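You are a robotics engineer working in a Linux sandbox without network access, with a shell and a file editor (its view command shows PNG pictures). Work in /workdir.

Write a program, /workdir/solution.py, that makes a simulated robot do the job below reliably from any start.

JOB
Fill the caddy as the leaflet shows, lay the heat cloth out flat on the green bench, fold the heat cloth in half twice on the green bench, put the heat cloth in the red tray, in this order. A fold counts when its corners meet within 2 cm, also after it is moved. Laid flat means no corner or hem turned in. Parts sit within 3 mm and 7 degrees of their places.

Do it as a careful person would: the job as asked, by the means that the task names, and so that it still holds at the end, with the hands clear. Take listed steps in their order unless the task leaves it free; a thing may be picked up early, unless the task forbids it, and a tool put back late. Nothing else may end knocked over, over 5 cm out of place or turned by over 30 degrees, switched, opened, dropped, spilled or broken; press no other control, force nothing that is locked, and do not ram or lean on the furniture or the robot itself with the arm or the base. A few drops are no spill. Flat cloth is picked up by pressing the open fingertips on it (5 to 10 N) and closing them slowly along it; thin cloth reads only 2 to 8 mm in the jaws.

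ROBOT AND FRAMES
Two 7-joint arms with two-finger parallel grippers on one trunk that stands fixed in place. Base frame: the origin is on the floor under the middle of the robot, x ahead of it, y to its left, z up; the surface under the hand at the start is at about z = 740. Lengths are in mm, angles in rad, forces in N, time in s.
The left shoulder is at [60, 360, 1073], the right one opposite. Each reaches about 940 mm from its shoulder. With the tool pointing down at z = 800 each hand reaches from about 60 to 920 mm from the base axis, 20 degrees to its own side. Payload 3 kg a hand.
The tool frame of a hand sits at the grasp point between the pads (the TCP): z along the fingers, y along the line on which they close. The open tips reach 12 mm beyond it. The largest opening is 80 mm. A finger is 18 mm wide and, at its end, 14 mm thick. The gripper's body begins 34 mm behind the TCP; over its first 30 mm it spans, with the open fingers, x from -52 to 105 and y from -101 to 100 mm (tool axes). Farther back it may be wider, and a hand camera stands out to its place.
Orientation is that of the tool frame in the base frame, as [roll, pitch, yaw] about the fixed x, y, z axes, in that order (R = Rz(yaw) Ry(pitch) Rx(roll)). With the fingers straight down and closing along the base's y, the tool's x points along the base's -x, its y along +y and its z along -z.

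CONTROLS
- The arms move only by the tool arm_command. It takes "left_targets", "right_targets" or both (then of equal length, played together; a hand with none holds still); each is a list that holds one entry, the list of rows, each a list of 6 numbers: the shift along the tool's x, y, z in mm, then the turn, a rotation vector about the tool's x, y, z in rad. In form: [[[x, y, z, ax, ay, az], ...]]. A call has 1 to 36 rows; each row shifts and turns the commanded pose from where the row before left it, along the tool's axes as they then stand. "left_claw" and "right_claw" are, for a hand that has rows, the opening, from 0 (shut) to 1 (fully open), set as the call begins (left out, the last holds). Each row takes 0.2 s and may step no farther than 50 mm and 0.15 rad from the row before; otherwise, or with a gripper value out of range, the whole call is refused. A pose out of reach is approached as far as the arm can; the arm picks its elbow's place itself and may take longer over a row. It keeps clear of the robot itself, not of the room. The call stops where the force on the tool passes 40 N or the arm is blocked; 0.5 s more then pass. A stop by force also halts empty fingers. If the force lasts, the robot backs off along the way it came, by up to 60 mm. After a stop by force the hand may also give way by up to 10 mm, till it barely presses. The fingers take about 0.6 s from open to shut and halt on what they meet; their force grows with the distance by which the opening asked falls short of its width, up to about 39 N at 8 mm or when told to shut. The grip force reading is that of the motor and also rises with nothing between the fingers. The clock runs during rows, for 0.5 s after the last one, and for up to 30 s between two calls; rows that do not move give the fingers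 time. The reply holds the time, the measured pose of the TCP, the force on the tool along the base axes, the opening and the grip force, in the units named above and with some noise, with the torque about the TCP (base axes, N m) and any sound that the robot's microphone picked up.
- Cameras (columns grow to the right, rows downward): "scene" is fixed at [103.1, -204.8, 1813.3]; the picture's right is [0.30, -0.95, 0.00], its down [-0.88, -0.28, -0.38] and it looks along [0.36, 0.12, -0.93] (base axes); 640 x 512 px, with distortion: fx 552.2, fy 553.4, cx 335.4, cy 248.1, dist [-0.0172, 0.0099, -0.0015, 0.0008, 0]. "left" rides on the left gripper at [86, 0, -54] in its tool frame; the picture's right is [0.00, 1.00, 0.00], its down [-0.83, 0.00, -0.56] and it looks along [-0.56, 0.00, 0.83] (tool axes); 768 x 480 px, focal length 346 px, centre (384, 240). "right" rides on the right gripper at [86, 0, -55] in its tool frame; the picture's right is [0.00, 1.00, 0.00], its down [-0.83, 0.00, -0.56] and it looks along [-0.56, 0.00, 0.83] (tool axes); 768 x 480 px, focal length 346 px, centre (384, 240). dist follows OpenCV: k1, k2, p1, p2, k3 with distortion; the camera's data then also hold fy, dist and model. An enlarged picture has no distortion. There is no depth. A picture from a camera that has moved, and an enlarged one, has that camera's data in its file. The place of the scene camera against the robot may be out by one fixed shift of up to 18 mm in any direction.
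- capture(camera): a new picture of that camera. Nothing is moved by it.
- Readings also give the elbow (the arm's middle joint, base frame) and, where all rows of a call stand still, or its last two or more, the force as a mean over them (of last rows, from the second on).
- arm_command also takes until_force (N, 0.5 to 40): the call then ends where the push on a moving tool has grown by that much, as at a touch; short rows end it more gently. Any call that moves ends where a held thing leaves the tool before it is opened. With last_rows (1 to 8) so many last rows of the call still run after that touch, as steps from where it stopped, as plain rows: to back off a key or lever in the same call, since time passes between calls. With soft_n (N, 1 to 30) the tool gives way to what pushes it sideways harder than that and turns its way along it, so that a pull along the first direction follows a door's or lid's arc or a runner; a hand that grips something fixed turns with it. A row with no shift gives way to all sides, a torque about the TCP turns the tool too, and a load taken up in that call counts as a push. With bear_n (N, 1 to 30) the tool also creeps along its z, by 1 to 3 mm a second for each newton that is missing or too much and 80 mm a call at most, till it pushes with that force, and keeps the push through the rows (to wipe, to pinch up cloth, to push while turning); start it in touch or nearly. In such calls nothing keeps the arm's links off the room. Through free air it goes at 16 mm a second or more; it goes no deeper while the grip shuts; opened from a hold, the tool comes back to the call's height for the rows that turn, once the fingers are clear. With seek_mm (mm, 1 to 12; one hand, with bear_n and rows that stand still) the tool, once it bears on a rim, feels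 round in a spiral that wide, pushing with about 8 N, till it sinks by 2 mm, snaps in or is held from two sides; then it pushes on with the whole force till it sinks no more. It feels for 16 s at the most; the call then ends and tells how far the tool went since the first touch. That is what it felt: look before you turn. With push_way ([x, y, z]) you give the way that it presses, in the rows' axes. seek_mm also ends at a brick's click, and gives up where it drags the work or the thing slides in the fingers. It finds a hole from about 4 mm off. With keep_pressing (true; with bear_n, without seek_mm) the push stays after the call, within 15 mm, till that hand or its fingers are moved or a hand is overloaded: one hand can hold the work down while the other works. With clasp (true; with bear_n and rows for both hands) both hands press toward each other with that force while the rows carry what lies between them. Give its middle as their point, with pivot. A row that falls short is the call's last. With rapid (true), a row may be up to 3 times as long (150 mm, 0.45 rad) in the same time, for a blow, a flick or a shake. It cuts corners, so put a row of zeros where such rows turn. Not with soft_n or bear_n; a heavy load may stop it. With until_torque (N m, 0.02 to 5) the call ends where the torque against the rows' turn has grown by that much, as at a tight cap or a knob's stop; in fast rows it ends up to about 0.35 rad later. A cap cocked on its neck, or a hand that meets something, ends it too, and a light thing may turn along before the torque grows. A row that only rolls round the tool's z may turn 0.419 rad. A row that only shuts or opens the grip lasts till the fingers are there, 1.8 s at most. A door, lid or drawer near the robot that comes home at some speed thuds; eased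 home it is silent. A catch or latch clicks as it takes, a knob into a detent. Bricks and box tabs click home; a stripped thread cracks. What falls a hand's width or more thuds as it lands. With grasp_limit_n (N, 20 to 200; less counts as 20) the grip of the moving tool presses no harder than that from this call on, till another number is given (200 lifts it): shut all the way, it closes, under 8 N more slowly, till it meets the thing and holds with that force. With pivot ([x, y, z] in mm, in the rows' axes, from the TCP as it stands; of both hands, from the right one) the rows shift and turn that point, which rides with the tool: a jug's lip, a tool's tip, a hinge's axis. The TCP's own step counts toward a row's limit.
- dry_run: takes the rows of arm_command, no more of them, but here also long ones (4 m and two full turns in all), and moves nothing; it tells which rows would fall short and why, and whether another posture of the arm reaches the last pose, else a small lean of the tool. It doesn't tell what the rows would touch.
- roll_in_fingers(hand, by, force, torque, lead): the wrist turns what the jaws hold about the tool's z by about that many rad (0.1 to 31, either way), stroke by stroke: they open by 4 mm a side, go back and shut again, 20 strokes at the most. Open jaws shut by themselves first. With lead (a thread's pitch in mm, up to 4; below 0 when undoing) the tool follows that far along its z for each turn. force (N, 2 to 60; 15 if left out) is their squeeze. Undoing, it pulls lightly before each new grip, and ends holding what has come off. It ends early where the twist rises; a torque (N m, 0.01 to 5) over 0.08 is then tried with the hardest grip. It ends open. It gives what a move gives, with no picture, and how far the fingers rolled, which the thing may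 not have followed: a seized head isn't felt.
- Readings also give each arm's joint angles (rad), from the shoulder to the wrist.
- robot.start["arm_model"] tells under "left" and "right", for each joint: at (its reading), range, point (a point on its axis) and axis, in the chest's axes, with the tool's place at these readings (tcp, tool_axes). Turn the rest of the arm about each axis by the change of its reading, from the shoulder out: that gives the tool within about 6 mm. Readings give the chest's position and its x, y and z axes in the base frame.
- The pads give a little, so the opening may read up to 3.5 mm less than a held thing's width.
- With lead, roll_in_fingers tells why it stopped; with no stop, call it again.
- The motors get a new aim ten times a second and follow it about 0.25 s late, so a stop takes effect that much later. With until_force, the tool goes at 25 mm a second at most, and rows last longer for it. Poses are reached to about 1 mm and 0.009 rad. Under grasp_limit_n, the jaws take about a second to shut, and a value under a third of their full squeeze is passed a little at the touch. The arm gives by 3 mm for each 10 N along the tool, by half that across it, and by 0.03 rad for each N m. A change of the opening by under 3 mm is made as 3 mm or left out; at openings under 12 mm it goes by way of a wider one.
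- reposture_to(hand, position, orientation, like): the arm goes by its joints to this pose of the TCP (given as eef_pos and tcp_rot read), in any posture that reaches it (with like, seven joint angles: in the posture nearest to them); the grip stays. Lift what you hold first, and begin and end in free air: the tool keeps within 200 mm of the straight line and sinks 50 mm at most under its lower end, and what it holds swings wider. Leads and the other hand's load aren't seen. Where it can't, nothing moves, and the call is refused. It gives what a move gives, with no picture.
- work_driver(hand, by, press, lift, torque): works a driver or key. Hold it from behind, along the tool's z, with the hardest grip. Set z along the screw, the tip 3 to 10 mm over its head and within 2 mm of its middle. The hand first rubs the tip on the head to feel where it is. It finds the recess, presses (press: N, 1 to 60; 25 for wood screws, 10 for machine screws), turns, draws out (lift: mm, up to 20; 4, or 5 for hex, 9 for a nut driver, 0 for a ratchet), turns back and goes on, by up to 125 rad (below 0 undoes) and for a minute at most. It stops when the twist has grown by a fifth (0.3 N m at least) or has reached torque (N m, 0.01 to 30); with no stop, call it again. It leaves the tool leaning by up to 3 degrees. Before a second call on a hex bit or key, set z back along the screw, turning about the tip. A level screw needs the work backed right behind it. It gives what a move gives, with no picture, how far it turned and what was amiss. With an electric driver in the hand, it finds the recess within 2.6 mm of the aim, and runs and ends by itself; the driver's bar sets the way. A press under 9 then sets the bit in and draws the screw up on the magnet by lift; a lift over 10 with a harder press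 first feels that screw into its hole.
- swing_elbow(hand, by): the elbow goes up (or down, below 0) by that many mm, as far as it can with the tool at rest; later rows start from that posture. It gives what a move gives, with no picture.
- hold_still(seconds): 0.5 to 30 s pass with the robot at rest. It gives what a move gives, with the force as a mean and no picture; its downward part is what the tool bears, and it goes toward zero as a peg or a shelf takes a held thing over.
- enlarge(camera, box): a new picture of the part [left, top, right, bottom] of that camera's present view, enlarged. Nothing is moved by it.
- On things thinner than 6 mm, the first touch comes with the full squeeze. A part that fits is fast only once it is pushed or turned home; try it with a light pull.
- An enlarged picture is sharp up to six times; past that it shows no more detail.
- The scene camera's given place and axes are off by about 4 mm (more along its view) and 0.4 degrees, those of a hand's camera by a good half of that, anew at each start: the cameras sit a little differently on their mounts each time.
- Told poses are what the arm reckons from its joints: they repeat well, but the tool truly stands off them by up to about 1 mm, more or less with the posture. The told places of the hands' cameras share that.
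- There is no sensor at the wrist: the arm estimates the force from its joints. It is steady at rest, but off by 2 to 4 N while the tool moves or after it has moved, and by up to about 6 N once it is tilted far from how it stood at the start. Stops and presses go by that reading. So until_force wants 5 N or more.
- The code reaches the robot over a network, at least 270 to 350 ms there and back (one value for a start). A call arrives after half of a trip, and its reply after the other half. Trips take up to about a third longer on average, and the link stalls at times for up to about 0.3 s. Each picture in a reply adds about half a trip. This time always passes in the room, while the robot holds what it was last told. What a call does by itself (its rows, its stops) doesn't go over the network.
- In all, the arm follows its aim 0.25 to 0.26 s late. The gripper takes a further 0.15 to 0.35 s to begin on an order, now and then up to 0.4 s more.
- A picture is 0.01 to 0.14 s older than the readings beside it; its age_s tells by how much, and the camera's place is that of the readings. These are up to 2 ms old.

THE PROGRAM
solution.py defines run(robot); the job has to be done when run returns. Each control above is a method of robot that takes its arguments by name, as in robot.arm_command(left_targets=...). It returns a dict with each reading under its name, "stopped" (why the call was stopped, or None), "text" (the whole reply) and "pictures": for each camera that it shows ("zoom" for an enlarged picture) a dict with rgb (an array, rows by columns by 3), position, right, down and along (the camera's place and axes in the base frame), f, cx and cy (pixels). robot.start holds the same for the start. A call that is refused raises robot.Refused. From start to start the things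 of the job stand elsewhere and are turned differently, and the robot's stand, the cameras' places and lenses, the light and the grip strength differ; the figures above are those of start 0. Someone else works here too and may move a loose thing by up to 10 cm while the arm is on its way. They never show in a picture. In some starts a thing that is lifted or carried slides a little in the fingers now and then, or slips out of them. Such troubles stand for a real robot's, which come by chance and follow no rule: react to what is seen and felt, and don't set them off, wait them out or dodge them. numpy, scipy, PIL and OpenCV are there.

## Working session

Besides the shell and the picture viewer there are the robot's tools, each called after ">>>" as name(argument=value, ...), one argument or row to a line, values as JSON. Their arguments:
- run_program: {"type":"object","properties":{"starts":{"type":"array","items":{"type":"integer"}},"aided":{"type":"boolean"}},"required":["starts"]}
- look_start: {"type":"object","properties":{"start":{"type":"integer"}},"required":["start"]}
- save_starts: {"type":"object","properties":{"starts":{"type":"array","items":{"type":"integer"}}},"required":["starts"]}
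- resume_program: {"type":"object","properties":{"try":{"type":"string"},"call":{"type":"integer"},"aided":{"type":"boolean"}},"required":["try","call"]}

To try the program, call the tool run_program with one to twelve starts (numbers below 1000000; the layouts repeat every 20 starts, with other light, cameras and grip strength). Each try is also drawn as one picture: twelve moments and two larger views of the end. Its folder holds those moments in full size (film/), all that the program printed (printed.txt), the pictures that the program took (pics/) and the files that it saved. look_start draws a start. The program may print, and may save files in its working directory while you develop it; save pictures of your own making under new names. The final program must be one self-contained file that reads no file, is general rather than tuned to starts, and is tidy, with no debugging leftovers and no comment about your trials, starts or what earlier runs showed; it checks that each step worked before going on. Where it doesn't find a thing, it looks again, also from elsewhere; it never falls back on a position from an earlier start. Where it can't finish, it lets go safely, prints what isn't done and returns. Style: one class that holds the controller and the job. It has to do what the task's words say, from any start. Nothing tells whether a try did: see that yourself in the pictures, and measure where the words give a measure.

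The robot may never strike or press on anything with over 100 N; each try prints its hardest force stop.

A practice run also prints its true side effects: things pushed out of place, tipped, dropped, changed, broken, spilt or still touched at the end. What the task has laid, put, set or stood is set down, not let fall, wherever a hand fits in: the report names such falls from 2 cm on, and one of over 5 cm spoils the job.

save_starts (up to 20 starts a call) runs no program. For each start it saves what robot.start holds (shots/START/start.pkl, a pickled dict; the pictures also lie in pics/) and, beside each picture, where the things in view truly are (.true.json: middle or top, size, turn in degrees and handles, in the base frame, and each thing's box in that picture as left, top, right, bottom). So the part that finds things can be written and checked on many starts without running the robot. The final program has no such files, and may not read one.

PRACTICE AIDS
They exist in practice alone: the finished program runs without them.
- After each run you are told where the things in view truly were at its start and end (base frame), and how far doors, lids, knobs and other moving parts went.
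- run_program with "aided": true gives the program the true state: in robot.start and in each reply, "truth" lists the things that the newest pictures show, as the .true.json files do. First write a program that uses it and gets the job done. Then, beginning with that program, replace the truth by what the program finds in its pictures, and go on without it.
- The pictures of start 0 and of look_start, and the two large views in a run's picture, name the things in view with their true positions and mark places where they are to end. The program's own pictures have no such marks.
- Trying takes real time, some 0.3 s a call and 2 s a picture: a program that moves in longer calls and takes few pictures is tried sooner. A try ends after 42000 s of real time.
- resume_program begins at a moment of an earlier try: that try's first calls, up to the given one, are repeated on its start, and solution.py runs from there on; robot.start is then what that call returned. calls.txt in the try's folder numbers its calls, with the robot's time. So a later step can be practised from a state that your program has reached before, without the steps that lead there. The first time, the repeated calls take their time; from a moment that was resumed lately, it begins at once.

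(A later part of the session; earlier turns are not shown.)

```bash
cd /workdir && cat src/70_fold.py
```

```text
    # ------------------------------------------------------------ folding the cloth

    def lay_folded(self, paths):
        """Lift the cloth, let it come to rest, and lay it down. False if it was lost or the way was barred."""
        for first, last, step, rest in ((None, -6, 15, 0), (-6, -4, 25, 4), (-4, -2, 35, 0), (-2, None, 18, 0)):
            arrived = self.move({hand: path[first:last] for hand, path in paths.items()}, step=step, rest=rest)
            self.note('folding', [self.width(h) for h in paths], self.truth())
            if last and not (arrived and all(map(self.has_cloth, paths))):
                self.put_cloth_down()
                return False
        return True

    def halve(self, cloth):
        """Make the first fold: lift the cloth by its middle line and lay the hanging halves down together.

        Gives the pose at which it was laid, which points at the crease, and the direction along the
        crease in which the upper layer has its sharper corner. None if it failed.
        """
        hands, corners = list(SHOULDERS), fit_quadrangle(cloth.outline)
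        plan = self.approach(halving_plans(corners, self.obstacles()))
        self.show(cloth, plan, 'HALVE')
        if plan is None:
            return None
        area = np.vstack([ring(1.0, 40, square=True)[0], (0, 0)]) * (CLOTH / 4 + 45, CLOTH / 2) - (45, 0)
        angles = self.line()[1] + np.add.outer((0, -20, 20, -45, 45, -70, 70, 90), (0, 180)).ravel()
        for place in resting_places(self.free_room, area, angles, (500, -70)):
            paths = halving_paths(plan.poses, place)
            if all(strain(hand, path).max() < 0 and clearance(path[2:], 40, self.obstacles()).min() > 8
                   for hand, path in paths.items()) and self.can_follow(paths):
                break
        else:
            return None
        diagonal = turned(max(corners[:2] - corners[2:], key=norm), wrap(place[2] - self.line()[1], 180) - place[2])
        self.note('halve to', place, diagonal)
        if len(self.pinch(plan.poses, dict.fromkeys(hands, 4))) < 2:
            self.release(hands)
            return None
        if not self.lay_folded({hand: path[:7] for hand, path in paths.items()}):
            return None
        self.grip(hands, 30, rows=2)
        self.move({hand: path[7] for hand, path in paths.items()}, step=5)
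        self.grip(hands, 0, rows=2)
        self.move({hand: path[8:] for hand, path in paths.items()}, step=3, rest=2)
        self.note('ironed', [(self.pose(h)[2].round(1), self.force(h)) for h in hands], self.truth())
        self.rise(hands)
        return place, place[2] - 90 * np.sign(diagonal.prod())

    def quarter(self, cloth, crease, lead):
        """Make the second fold, with one hand at the first crease, where a pinch takes both layers.

        It ends beside the tray's own place and points at it. Gives the plan, or None if it failed.
        """
        def room_at(cells):
            return np.minimum(self.free_room(cells), gap(box(self.tray_home, (-115, -115), (115, 115)), cells))

        middle, inward = side_toward(fit_quadrangle(cloth.outline), crease)
        lead = bearing(across(inward) * np.sign(across(inward) @ heading(lead)))
        area = np.vstack([turned(ring(CLOTH / 4, 24, square=True)[0], 45), (0, 0), (-160, 0), (-190, 0)])
        places = resting_places(room_at, area, self.tray_home[2] - np.array([75, 60, 90, 45, 105, 30, 120]),
                                placed((80, 285), self.tray_home))
        plan = self.approach(quartering_plans(middle, inward, lead, places, self.obstacles()))
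        self.show(cloth, plan, 'QUARTER')
        if plan is None:
            return None
        hand, = plan.poses
        self.note('quarter to', plan.place, 'lead', lead, hand, plan.poses[hand], plan.path[-1])
        if not self.pinch(plan.poses, {hand: 10}) or not 3.1 < self.width(hand) < 6.5:
            self.release([hand])
            return None
        if not self.lay_folded({hand: plan.path[:8]}):
            return None
        self.move({hand: plan.path[8:]}, step=4, rest=3)
        self.release([hand], 18)
        self.note('quartered', self.truth())
        return plan

    def is_folded(self, cloth, length):
        """Whether the cloth is a neat rectangle of half its width and the given length."""
        corners = fit_quadrangle(cloth.outline)
        sides = np.sort(norm(np.roll(corners, -1, 0) - corners))
        self.note('FOLDED', length, sides, KDTree(cloth.outline).query(corners)[0], self.truth())
        self.show(cloth, None, f'{sides.round()}')
        return bool(np.all(np.abs(sides - np.repeat((CLOTH / 2, length), 2) - 3) < 25))

    def stow(self, cloth, angle, twist):
        """Take the folded cloth by the fin at its closed corner, and draw it over the rim into the tray."""
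        corners = fit_quadrangle(cloth.outline)
        corner, outward = corners[(corners @ heading(angle)).argmax()], -side_toward(corners, angle + twist)[1]
        angle = bearing(outward) - twist
        foot = corner - heading(angle - twist) * 19 - outward * 14
        self.note('fin', foot, 'corner', corner, 'angle', angle)
        plans = []
        for turn in range(-450, 451, 180):
            grip = tool_pose(foot, BENCH + 17.5, bearing(outward) + turn)
            path = stowing_path(grip, angle, self.tray)
            plans.append(Record(poses={'right': grip + np.r_[outward * 12, -1.5, 0, 0, 0]}, path=path, grip=grip,
                                pinches={'right': Record(place=foot, along=bearing(outward) + 90, opening=36)},
                                cost=strain('right', path).max() + 0.3 * np.abs(path[:, 3] - 45).max()))
        plan = self.approach(sorted(plans, key=lambda plan: plan.cost)[:2])
        self.show(cloth, plan, 'STOW')
        if plan is None:
            return False
        pose = plan.poses['right']
        if self.move({'right': pose + (0, 0, 25, 0, 0, 0)}, step=20) and self.move({'right': pose}, step=5, rest=2):
            self.note('fin view', self.nv + 1); self.look('right', at(pose, BENCH + 10), 75)
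            for opening, back in ((24, 5), (13, 10)):
                self.move({'right': pose - np.r_[outward * back, 0, 0, 0, 0]}, step=3, opening=opening, rest=1)
            self.move({'right': plan.grip}, step=3, rest=1)
            self.grip(['right'], 0, rows=2)
            self.note('fin held', self.width('right'), self.truth(), 'view', self.nv + 1); self.look('right', at(pose, BENCH + 10), 75)
        drawn = (self.has_cloth('right') and self.width('right') > 3.1 and self.move({'right': plan.path[:-1]}, step=16)
                 and self.has_cloth('right') and self.move({'right': plan.path[-1]}, step=6, rest=1))
        self.note('drawn', drawn, self.width('right'), self.truth(), plan.path[-1])
        self.release(['right'], 18)
        return drawn

    def slide_tray(self, goal):
        """Push the tray sideways to a place, by its left wall, with the open fingers."""
        shift = turned(goal[:2] - self.tray[:2], -self.tray[2])[1]
        if abs(shift) < 15:
            return
        way = np.sign(shift)
        start, end, clear = (tool_pose(placed((0, 113 - 11 * way + y), self.tray), BENCH + 26, self.tray[2] + 90)
                             for y in (-20 * way, shift, shift - 8 * way))
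        self.park('left')
        self.reach('right', raised(start, 830), 950, 70)
        if self.move({'right': start}, step=5, until_force=10):
            self.move({'right': [end, clear]}, step=8)
        self.rise(['right'])
        self.see_tray()
        self.note('tray', self.tray, goal)

    def fold_and_stow(self, cloth):
        """Fold the flat cloth twice and put it in the tray. False as soon as a step has gone wrong."""
        halved = self.halve(cloth)
        if halved is None:
            return False
        place, lead = halved
        cloth = self.see_cloth(place[:2])
        plan = self.is_folded(cloth, CLOTH) and self.quarter(cloth, place[2], lead)
        if not plan:
            return False
        self.slide_tray(self.tray_home)
        cloth = self.see_cloth(plan.place[:2])
        if not (self.is_folded(cloth, CLOTH / 2) and self.stow(cloth, plan.place[2], plan.twist)):
            return False
        self.see_tray()
        cloth = self.see_cloth(self.tray[:2])
        return self.is_folded(cloth, CLOTH / 2) and np.abs(turned(cloth.outline - self.tray[:2], -self.tray[2])).max() < 118

    def tidy_cloth(self):
        """Spread the cloth, fold it twice and put it in the tray. After a mishap, spread it anew."""
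        self.see_tray()
        for hand in SHOULDERS:
            self.align_camera(hand)
        self.see_tray()
        self.tray_home = self.tray
        for attempt in range(5):
            if work_square(self.free_room, self.obstacles())[1] < 32:
                self.slide_tray(placed((0, -90), self.tray_home))
            self.square, room = work_square(self.free_room, self.obstacles())
            self.note('square', self.square, room, self.tray, 'ATTEMPT', attempt)
            cloth = self.spread_cloth(24)
            save_state(self)
            if self.fold_and_stow(cloth):
                return
        raise Unfinished('the cloth is not folded and in the tray')
```

```bash
cd /workdir && cat src/30_cloth_vision.py src/35_cloth_plans.py
```

```text
# ---------------------------------------------------------------- seeing the cloth

CLOTH = 330.0
CLOTH_TOP = BENCH + 1.5


def height_map(views, cells):
    """The height of the surface over each cell, from where the grain of the views agrees best."""
    def smooth(image, width):
        return cv2.GaussianBlur(image, (0, 0), width)

    grains = []
    for view in views:
        grey = np.log(view.rgb.mean(-1) + 10)
        grain = smooth(grey, 0.8) - smooth(grey, 3.0)
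        grains.append(np.dstack([grain / np.sqrt(smooth(grain ** 2, 3.0) + 1e-5), view.free]))
    levels = np.r_[np.arange(-3, 15, 1.0), np.arange(15, 70, 2.0)]
    agreement = []
    for level in levels:
        seen = [sample(view, grain, at(cells, BENCH + level)) for view, grain in zip(views, grains)]
        pairs = [(one[..., 1] * other[..., 1], one[..., 0] * other[..., 0]) for one, other in combinations(seen, 2)]
        agreement.append(smooth(sum(free * match for free, match in pairs), 3.0)
                         / np.maximum(smooth(sum(free for free, _ in pairs), 3.0), 0.5))
    return np.float32(levels[np.argmax(agreement, 0)]), np.max(agreement, 0)


def mounting_shift(views, cells):
    """How far a camera is out sideways, from two views that it took at one place, half a turn apart."""
    points, step = at(cells, CLOTH_TOP), cells[1, 0, 0] - cells[0, 0, 0]
    first, second = (cv2.GaussianBlur(blend([view], 'bench', points)[0], (0, 0), 2) for view in views)
    free = grown(blend(views, 'bench', points)[1] > 1.99, -12)
    with suppress(cv2.error):
        warp = cv2.findTransformECC(first, second, np.eye(2, 3, dtype=np.float32), cv2.MOTION_TRANSLATION,
                                    (3, 50, 1e-5), np.uint8(free), 5)[1]
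        return np.clip(warp[::-1, 2] * step @ views[0].axes[:2, :2] / 2, -9, 9)
    return np.zeros(2)


def outline_of(mask, cells, spacing=2.0):
    """The border of a mask as evenly spaced points, counterclockwise."""
    border = max(cv2.findContours(np.uint8(mask), cv2.RETR_EXTERNAL, cv2.CHAIN_APPROX_NONE)[0], key=len)[:, 0]
    points = cells[border[:, 1], border[:, 0]]
    points = sum(np.roll(points, shift, 0) * weight for shift, weight in ((-1, 0.25), (0, 0.5), (1, 0.25)))
    if cv2.contourArea(np.float32(points), oriented=True) < 0:
        points = points[::-1]
    lengths = np.r_[0, np.cumsum(norm(np.diff(points, axis=0)))]
    return np.column_stack([np.interp(np.arange(0, lengths[-1], spacing), lengths, axis) for axis in points.T])


def find_cloth(views, cells, allowed):
    """The cloth as the views show it: its mask, heights, outline and share of its full area. Or None."""
    step = cells[1, 0, 0] - cells[0, 0, 0]
    colour, _ = blend(views, 'cloth', at(cells, CLOTH_TOP))
    mask = largest(opened(binary_fill_holes((colour > 0.6) & allowed), 2 / step))
    if mask.sum() * step ** 2 < 0.05 * CLOTH ** 2:
        return None
    heights = cv2.medianBlur(height_map(views, cells)[0], 5)
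    return Record(cells=cells, mask=mask, heights=heights, outline=outline_of(mask, cells),
                  centre=cells[mask].mean(0), share=mask.sum() * step ** 2 / CLOTH ** 2)


def value_at(cloth, values, points):
    """The values of a map of the cloth's cells at points."""
    indices = (points - cloth.cells[0, 0]) / (cloth.cells[1, 0, 0] - cloth.cells[0, 0, 0])
    return map_coordinates(np.float32(values), np.moveaxis(indices, -1, 0), order=1)


def height_near(cloth, place, radius, percentile=70):
    near = cloth.mask & (norm(cloth.cells - place) < radius)
    return float(np.percentile(cloth.heights[near], percentile)) if near.any() else 0.0


def meeting(first, second):
    """Where two lines meet, each given by a point and a direction."""
    normal = across(second[1])
    slope = first[1] @ normal
    return first[0] + first[1] * ((second[0] - first[0]) @ normal) / (slope if abs(slope) > 1e-6 else 1e-6)


def find_tips(cloth):
    """The tips of the cloth's outline, each with its two hems and how much it looks like a true corner."""
    outline = cloth.outline
    back, ahead = (np.roll(outline, shift, 0) - outline for shift in (11, -11))
    angles = (bearing(back.T) - bearing(ahead.T)) % 360
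    tips = []
    for index in np.flatnonzero((angles == minimum_filter1d(angles, 21, mode='wrap')) & (angles < 150)):
        arms = [outline[(index + way * np.arange(4, 19)) % len(outline)] for way in (1, -1)]
        lines = [(arm.mean(0), unit(arm[-5:].mean(0) - arm[:5].mean(0))) for arm in arms]
        bend = max(np.ptp((arm - point) @ across(way)) for arm, (point, way) in zip(arms, lines))
        blunt = norm(meeting(*lines) - outline[index])
        inward = heading(bearing(ahead[index]) + angles[index] / 2)
        height = height_near(cloth, outline[index] + inward * 14, 14)
        likeness = (np.interp(angles[index], (30, 75, 103, 125, 150), (0.7, 1, 1, 0.4, 0.2))
                    * np.interp(height, (4, 10, 25), (1, 0.6, 0.35)) * np.interp(bend, (2, 8), (1, 0.6))
                    * np.interp(blunt, (3, 9), (1, 0.6)))
        tips.append(Record(place=meeting(*lines) if blunt < 4 else outline[index], hems=[way for _, way in lines],
                           inward=inward, angle=angles[index], height=height, bend=bend, blunt=blunt,
                           likeness=likeness))
    return tips


def fit_quadrangle(outline):
    """The corners, counterclockwise, of the four-sided shape that an outline follows."""
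    corners = cv2.boxPoints(cv2.minAreaRect(np.float32(outline))).astype(float)
    if cv2.contourArea(np.float32(corners), oriented=True) < 0:
        corners = corners[::-1]
    for reach in (25, 8, 4):
        lines = []
        for start, end in zip(corners, np.roll(corners, -1, 0)):
            way, length = unit(end - start), norm(end - start)
            along, inside = (outline - start) @ way, (outline - start) @ across(way)
            near = (along > 20) & (along < length - 20) & (np.abs(inside) < reach)
            slope, offset = np.polyfit(along[near], inside[near], 1) if near.sum() > 20 else (0, 0)
            lines.append((start + across(way) * offset, unit(way + across(way) * slope)))
        corners = np.array([meeting(lines[index - 1], lines[index]) for index in range(4)])
    return corners


def find_flaws(cloth):
    """Where the cloth falls short of a full square or stands up, likeliest first.

    Each flaw has its place on the outline, the way out from there, and how far the cloth is missing.
    Of two opposite hems, the one that is turned in is the thicker.
    """
    outline, tree = cloth.outline, KDTree(cloth.outline)
    corners = fit_quadrangle(outline)
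    sides = np.roll(corners, -1, 0) - corners
    lacks = np.maximum(CLOTH + 3 - norm(sides), 0)
    shares = np.linspace(0.15, 0.85, 15)[:, None]
    flaws = []
    for index, (corner, side) in enumerate(zip(corners, sides)):
        hem = corner + side * shares - across(unit(side)) * np.interp(shares, (0, 1), lacks[[index - 1, index - 3]])
        for points, limit in ((corner[None], 8), (hem, 13)):
            depths, nearest = tree.query(points)
            raised_by = [height_near(cloth, place, 14) - 9 for place in outline[nearest]]
            depths = np.maximum(depths * (value_at(cloth, cloth.mask, points) < 0.5), raised_by)
            if depths.max() > limit:
                weights = np.cumsum(depths ** 3)
                middle = np.searchsorted(weights, weights[-1] / 2)
                place = outline[nearest[middle]]
                way = unit(points[middle] - place + 10 * unit(points.mean(0) - corners.mean(0)))
                flaws.append(Record(place=place, way=way, depth=depths[middle],
                                    height=height_near(cloth, place - way * 8, 20)))
    flaws = [flaw for flaw in flaws if flaw.height > 4.5 or not any(
        flaw.way @ other.way < -0.95 and other.height >= flaw.height + 2 for other in flaws)]
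    return sorted(flaws, key=lambda flaw: -flaw.depth * min(flaw.height + 1, 8))


# ---------------------------------------------------------------- planning for the cloth
# A pinch has a place, an opening, and the direction along which it raises a ridge of cloth.

FINGERTIP = np.array([0.0, 0.0, 12.0])
HANG = 1120.0   # height from which the cloth hangs free
INSET = 15.0    # how far from a side of the cloth the fingers take it


def tip_pinch(cloth, tip, toward):
    """The pinch for a tip of the outline. A flat or blunt one is taken by its hem, others from both sides.

    Where the cloth lies doubled along a diagonal, only the upper one of the two corners is taken.
    """
    side = 1 if tip.hems[0] @ unit(toward - tip.place) > tip.hems[1] @ unit(toward - tip.place) else -1
    hem = tip.hems[side < 0]
    inward = across(hem) * side
    flat = max(tip.height, height_near(cloth, tip.place + hem * INSET + inward * 41, 9)) < 6
    triangle = cv2.minEnclosingTriangle(np.float32(cloth.outline[:, None]))[0] / CLOTH ** 2
    if cloth.share > max(0.42, 0.84 * triangle) and norm(tip.place - cloth.centre) < 195:
        return Record(place=tip.place + hem * 24 + inward * 40, along=bearing(hem), opening=40, roll=0.0, kind='upper')
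    if flat and 70 < tip.angle < 115 and tip.bend < 4:
        return Record(place=tip.place + hem * INSET + inward * 16, along=bearing(hem), opening=36, roll=2.0 * side, kind='corner')
    if tip.angle > 118:
        along = across(tip.inward) * np.sign(across(tip.inward) @ (toward - tip.place))
        return Record(place=tip.place + tip.inward * 18, along=bearing(along), opening=44,
                      roll=3.0 * np.sign(across(along) @ tip.inward), kind='blunt')
    middle = tip.place + tip.inward * np.interp(tip.angle, (45, 118), (26, 16))
    offsets = np.arange(-34.0, 35)
    covered = offsets[value_at(cloth, cloth.mask, middle + across(tip.inward) * offsets[:, None]) > 0.5]
    low, high = covered.min(initial=0), covered.max(initial=0)
    return Record(place=middle + across(tip.inward) * (low + high) / 2, along=bearing(tip.inward),
                  opening=np.clip(high - low + 18, 36, 76), roll=0.0, kind='straddle')


def hand_points(pose):
    """Points on the bulky parts of a hand."""
    body = [(x, y, -z) for x in (-27, 27) for y in range(-100, 101, 25) for z in (35, 100)]
    rest = [(x, 0, -z) for x in (-52, 106) for z in (48, 100)] + [(*point, -180) for point in ring(58, 12)[0]]
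    return pose[:3] + orientation(pose).apply(body + rest)


def bench_poses(hand, place, yaw, roll, opening, points):
    """The poses with the fingertips on the bench that are in reach and clear, best first, with their costs."""
    poses = np.array([
        pose_with(FINGERTIP, at(place, BENCH + np.abs(np.sin(np.radians([pitch, roll]))) @ (9, opening / 2 + 12)),
                  tool_pose(place, 0, yaw, pitch, roll)) for pitch in (0, -8, 8, -16, 16, -24, 24, 32)])
    poses = poses[np.maximum(strain(hand, poses), strain(hand, raised(poses, 900))) < 0]
    rooms = clearance(poses, opening, points[norm(points[:, :2] - place) < 300], closing=True) if len(poses) else []
    return sorted(((pose, 0.25 * abs(pose[4]) + 0.7 * max(15 - room, 0))
                   for pose, room in zip(poses, rooms) if room > 5), key=lambda each: each[1])


def bench_pose(*arguments):
    """The best of these poses, or None, with its cost."""
    return next(iter(bench_poses(*arguments)), (None, np.inf))


def air_pose(hand, place, height, yaw):
    """A pose in the air, leaning no more than the arm's reach needs."""
    leans = sorted(product(range(-40, 41, 10), repeat=2), key=lambda lean: np.hypot(*lean))
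    poses = np.array([tool_pose(place, height, yaw, *lean) for lean in leans])
    return poses[np.maximum(strain(hand, poses), 0).argmin()]


def facing(station):
    """The poses of hands that face each other at a station: (x, y, height, direction, distance)."""
    x, y, height, angle, span = station
    return {hand: air_pose(hand, (x, y) - heading(angle + yaw) * span / 2, height, angle + yaw)
            for hand, yaw in OUTWARD.items()}


def pinch_plans(pinches, points):
    """Ways to make one or two pinches, best first: the pose of each hand, its pinch, and a cost."""
    plans = []
    for hands in (['left', 'right'], ['right', 'left']):
        held = dict(zip(hands, pinches))
        options = []
        for hand, pinch in held.items():
            other = held.get(OTHER[hand])
            line = bearing(other.place - pinch.place) if other else pinch.along
            natural = OUTWARD[hand] + wrap(line - OUTWARD[hand]) + wrap(pinch.along - line)
            options.append([
                [(pose, cost + 0.08 * abs(turn) * bool(other) + 4 * (wrap(line - OUTWARD[hand] + 20) / 90) ** 2)
                 for pose, cost in bench_poses(hand, pinch.place, natural + turn, pinch.roll * (-1 if turn else 1),
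                                               pinch.opening, points)] for turn in (0, -180, 180)])
        for leans in product(*options):
            for choice in sorted(product(*leans), key=lambda choice: sum(cost for _, cost in choice)):
                poses, costs = zip(*choice)
                if len(poses) == 1 or clearance(poses[0], 80, hand_points(poses[1]))[0] > 20:
                    plans.append(Record(poses=dict(zip(hands, poses)), pinches=held, cost=sum(costs)))
                    break
    return sorted(plans, key=lambda plan: plan.cost)


def pair_worth(cloth, first, second):
    """How likely two tips are to be the two ends of one hem."""
    span = second.place - first.place
    one_sided = abs(np.sign((cloth.cells[cloth.mask] - first.place) @ across(span)).mean())
    return (first.likeness + second.likeness + 0.5 * one_sided
            + np.interp(norm(span), (140, 290, 340, 360), (0, 0.6, 0.6, -0.4)))


def spreading_plans(cloth, tips, points):
    """Ways to take the cloth by two tips, or else by one, best first."""
    pairs = sorted(((pair_worth(cloth, *pair), pair) for pair in combinations(tips, 2)
                    if norm(pair[0].place - pair[1].place) > 140), key=lambda each: -each[0])
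    plans = []
    for worth, (first, second) in pairs[:8]:
        for plan in pinch_plans([tip_pinch(cloth, first, second.place), tip_pinch(cloth, second, first.place)], points)[:3]:
            plan.cost -= 50 * worth
            plans.append(plan)
    for tip in tips:
        for plan in pinch_plans([tip_pinch(cloth, tip, cloth.centre)], points)[:2]:
            plan.cost -= 50 * tip.likeness
            plans.append(plan)
    return sorted(plans, key=lambda plan: plan.cost)


def stroke_plans(cloth, flaw, points):
    """Ways to stroke outward over a flaw, best first; if it can, the other hand pins the cloth meanwhile."""
    start, end = flaw.place - flaw.way * (flaw.depth + 26), flaw.place + flaw.way * (flaw.depth + 14)
    inside = cloth.cells[grown(cloth.mask, -20)]
    plans = []
    for distance in (170, 220, None):
        spots = [end] + ([inside[norm(inside - start + flaw.way * distance).argmin()]] if distance else [])
        tips = [Record(place=spot, along=bearing(flaw.way * side), opening=0, roll=0.0, kind='stroke')
                for spot, side in zip(spots, (-1, 1))]
        for plan in pinch_plans(tips, points)[:3]:
            plan.hand, *others = plan.poses
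            plan.stroke = np.r_[end - start, 0, 0, 0, 0]
            plan.poses[plan.hand] = plan.poses[plan.hand] - plan.stroke + (0, 0, 4.4, 0, 0, 0)
            plan.cost += 0 if distance else 100
            if all(clearance(plan.poses[plan.hand], 0, hand_points(plan.poses[other]))[0] > 20 for other in others):
                plans.append(plan)
    return sorted(plans, key=lambda plan: plan.cost)


def halving_plans(corners, points):
    """Ways to pinch both ends of a middle line of the flat cloth, best first."""
    middles = (corners + np.roll(corners, -1, 0)) / 2
    plans = []
    for ends in (middles[::2], middles[1::2]):
        plans += pinch_plans([Record(place=end + unit(other - end) * INSET, along=bearing(other - end), kind='fold',
                                     opening=40, roll=0.0) for end, other in (ends, ends[::-1])], points)
    return sorted(plans, key=lambda plan: plan.cost)


def halving_paths(poses, place):
    """Each hand's way to lift the cloth, lay it at a pose, and press the new crease forward and flat.

    The way down is shallow at first, so that the hems trail, and then drags the layers no more.
    """
    stations = [(-240, 196), (-240, 171), (-82, 110), (-38, 60), (-7, 20), (0, 7),
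                (2, 26), (4, 18), (11, 13), (16, 8), (19, 2)]
    left, right = poses['left'], poses['right']
    middle, turn = (left + right)[:2] / 2, wrap(place[2] + 90 - bearing(left - right), 180)
    return {hand: np.array([pose + (0, 0, 196, 0, 0, 0)] + [
        np.r_[placed((65 + ahead, 0), place) + turned(pose[:2] - middle, turn), pose[2:] + (rise, turn, 0, 0)]
        for ahead, rise in stations]) for hand, pose in poses.items()}


def side_toward(corners, direction):
    """The middle of the side of a quadrangle that faces a direction, and the way in from there."""
    middles = (corners + np.roll(corners, -1, 0)) / 2
    index = (middles @ heading(direction)).argmax()
    return middles[index], across(unit(corners[index - 3] - corners[index]))


def quartering_plans(middle, inward, lead, places, points):
    """Ways to take a halved cloth by the middle of its crease and lay it at one of the places, best first.

    The hand leans by 45 degrees as it rises, so that the cloth hangs flat from that point, folded again,
    with all its corners lowest. It is laid along its diagonal; the half that leads comes to lie below.
    At last the hand turns back, which bends the held end of the new crease up into a fin.
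    """
    stations = [(-290, 260), (-290, 232), (-112, 150), (-52, 82), (-10, 27), (0, 9)]
    bends = [(0, 8.4, 0.25), (0, 7.4, 0.5), (0, 6.4, 0.75), (0, 5.4, 1), (-3, 4.4, 1)]
    spot, twist, plans = middle + inward * 19, 45 * np.sign(across(heading(lead)) @ inward), []
    for hand, side, turns in product(SHOULDERS, (1, -1), (-360, 0, 360)):
        pinch = pose_with(FINGERTIP, at(spot, BENCH + 3.4), tool_pose(spot, 0, bearing(inward * side) + turns, -22 * side))
        lift = pinch + [np.r_[inward * 30, 120, 0, 10 * side, 0], np.r_[inward * 140, 265, 0, 45 * side, 0]]
        if strain(hand, np.vstack([pinch, raised(pinch, 900), lift])).max() > 0 or clearance(pinch, 42, points)[0] < 8:
            continue
        for (rank, place), turn in product(enumerate(places), (0, -360, 360)):
            end, lean = placed((88, 0), place), np.r_[0, 0, 0, pinch[3] + wrap(place[2] - lead) + turn, 23 * side, 0]
            lay = [pose_with(FINGERTIP, at(end + heading(place[2]) * ahead, BENCH + 3 + rise), lean) for ahead, rise in stations]
            bend = [pose_with(FINGERTIP, at(end + heading(place[2] + twist) * ahead, BENCH + 3 + rise),
                              lean + np.r_[0, 0, 0, twist, -45 * side, 0] * share) for ahead, rise, share in bends]
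            slack = -strain(hand, np.vstack([pinch, lift, lay, bend])).max()
            if slack > 0 and clearance(lay + bend, 30, points).min() > 10:
                plans.append(Record(poses={hand: pinch}, path=np.vstack([lift, lay, bend]), place=place, twist=twist,
                                    pinches={hand: Record(place=spot, along=bearing(inward), opening=42)},
                                    cost=rank + abs(lean[3] - pinch[3]) / 20 - min(slack, 30)))
                break
    return sorted(plans, key=lambda plan: plan.cost)


def stowing_path(grip, angle, tray):
    """The way on which a hand draws the folded cloth, whose diagonal has an angle, square into the tray.

    The cloth trails like a cart, and the hand turns with it. It never hangs, so its layers stay together.
    """
    knots = np.repeat(grip[:2] + grid((-240, -240), (241, 241), 20).reshape(-1, 2), 4, 0)
    corners = tray[2] + np.resize([-135, -45, 45, 135], len(knots))
    shares = np.linspace(0, 1, 21)[:, None, None]
    points = (1 - shares) ** 2 * grip[:2] + 2 * shares * (1 - shares) * knots + shares ** 2 * (tray[:2] + heading(corners) * 80)
    steps, turns, skews = np.diff(points, axis=0), [0 * corners], []
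    for step in steps:
        skews.append(wrap(bearing(step.T) - angle - turns[-1]))
        turns.append(turns[-1] + np.degrees(np.sin(np.radians(skews[-1])) * norm(step) / 150))
    rises = np.minimum(3 + norm(points - grip[:2]), 60)
    paths = grip + np.dstack([points - grip[:2], rises, turns, 0 * points])
    costs = (np.abs(wrap(angle + turns[-1] - corners)) + 0.15 * np.abs(skews).max(0) + 0.02 * norm(steps).sum(0)
             + np.maximum(strain('right', paths.reshape(-1, 6)), 0).reshape(rises.shape).max(0))
    path = paths[1:, costs.argmin()]
    return np.vstack([path, path[-1] + np.r_[heading(corners[costs.argmin()]) * 22, -54, 0, 0, 0]])


def resting_places(room_at, area, angles, wish):
    """Poses near a wish at which the points of an area have room, best first; early angles are liked better."""
    centres = grid((310, -330), (800, 200), 20).reshape(-1, 2)
    found = []
    for rank, angle in enumerate(angles):
        room = room_at(centres[:, None] + turned(area, angle)).min(1)
        costs = 0.1 * norm(centres - wish) + 2 * rank + np.interp(room, (-200, 15, 35, 70), (700, 40, 8, 0))
        found += [(cost, np.append(centre, angle)) for cost, centre in zip(costs, centres)]
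    return [pose for _, pose in sorted(found, key=lambda each: each[0])[:250]]


def work_square(room_at, points):
    """The pose at which the spread cloth has most room while both hands reach its corners, and that room."""
    centres = grid((330, -330), (800, 200), 10).reshape(-1, 2)
    area = np.vstack([ring(1.0, 56, square=True)[0], grid((-1, -1), (1.1, 1.1), 0.4).reshape(-1, 2)]) * CLOTH / 2
    spots = {hand: np.array([(-1, y), (1, y)]) * (CLOTH / 2 - INSET) for hand, y in (('left', 1), ('right', -1))}
    found = []
    for angle in range(-30, 31, 5):
        room = room_at(centres[:, None] + turned(area, angle)).min(1)
        cost = 0.2 * abs(angle) + np.interp(room, (-200, 15, 35, 70), (700, 25, 5, 0))
        for hand, corners in spots.items():
            level = norm(centres[:, None] + turned(corners, angle) - SHOULDERS[hand][:2])
            cost += 0.15 * np.maximum(level.max(1) - 680, 0) + 0.15 * np.maximum(350 - level.min(1), 0)
        found += [(cost[index], np.append(centres[index], angle), room[index]) for index in np.argsort(cost)[:40]]

    def full_cost(candidate):
        cost, pose, _ = candidate
        return cost + sum(min(bench_pose(hand, place, OUTWARD[hand] + pose[2], 0, 40, points)[1], 40)
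                          for hand, corners in spots.items() for place in placed(corners, pose))

    return min(sorted(found, key=lambda candidate: candidate[0])[:200], key=full_cost)[1:]
```

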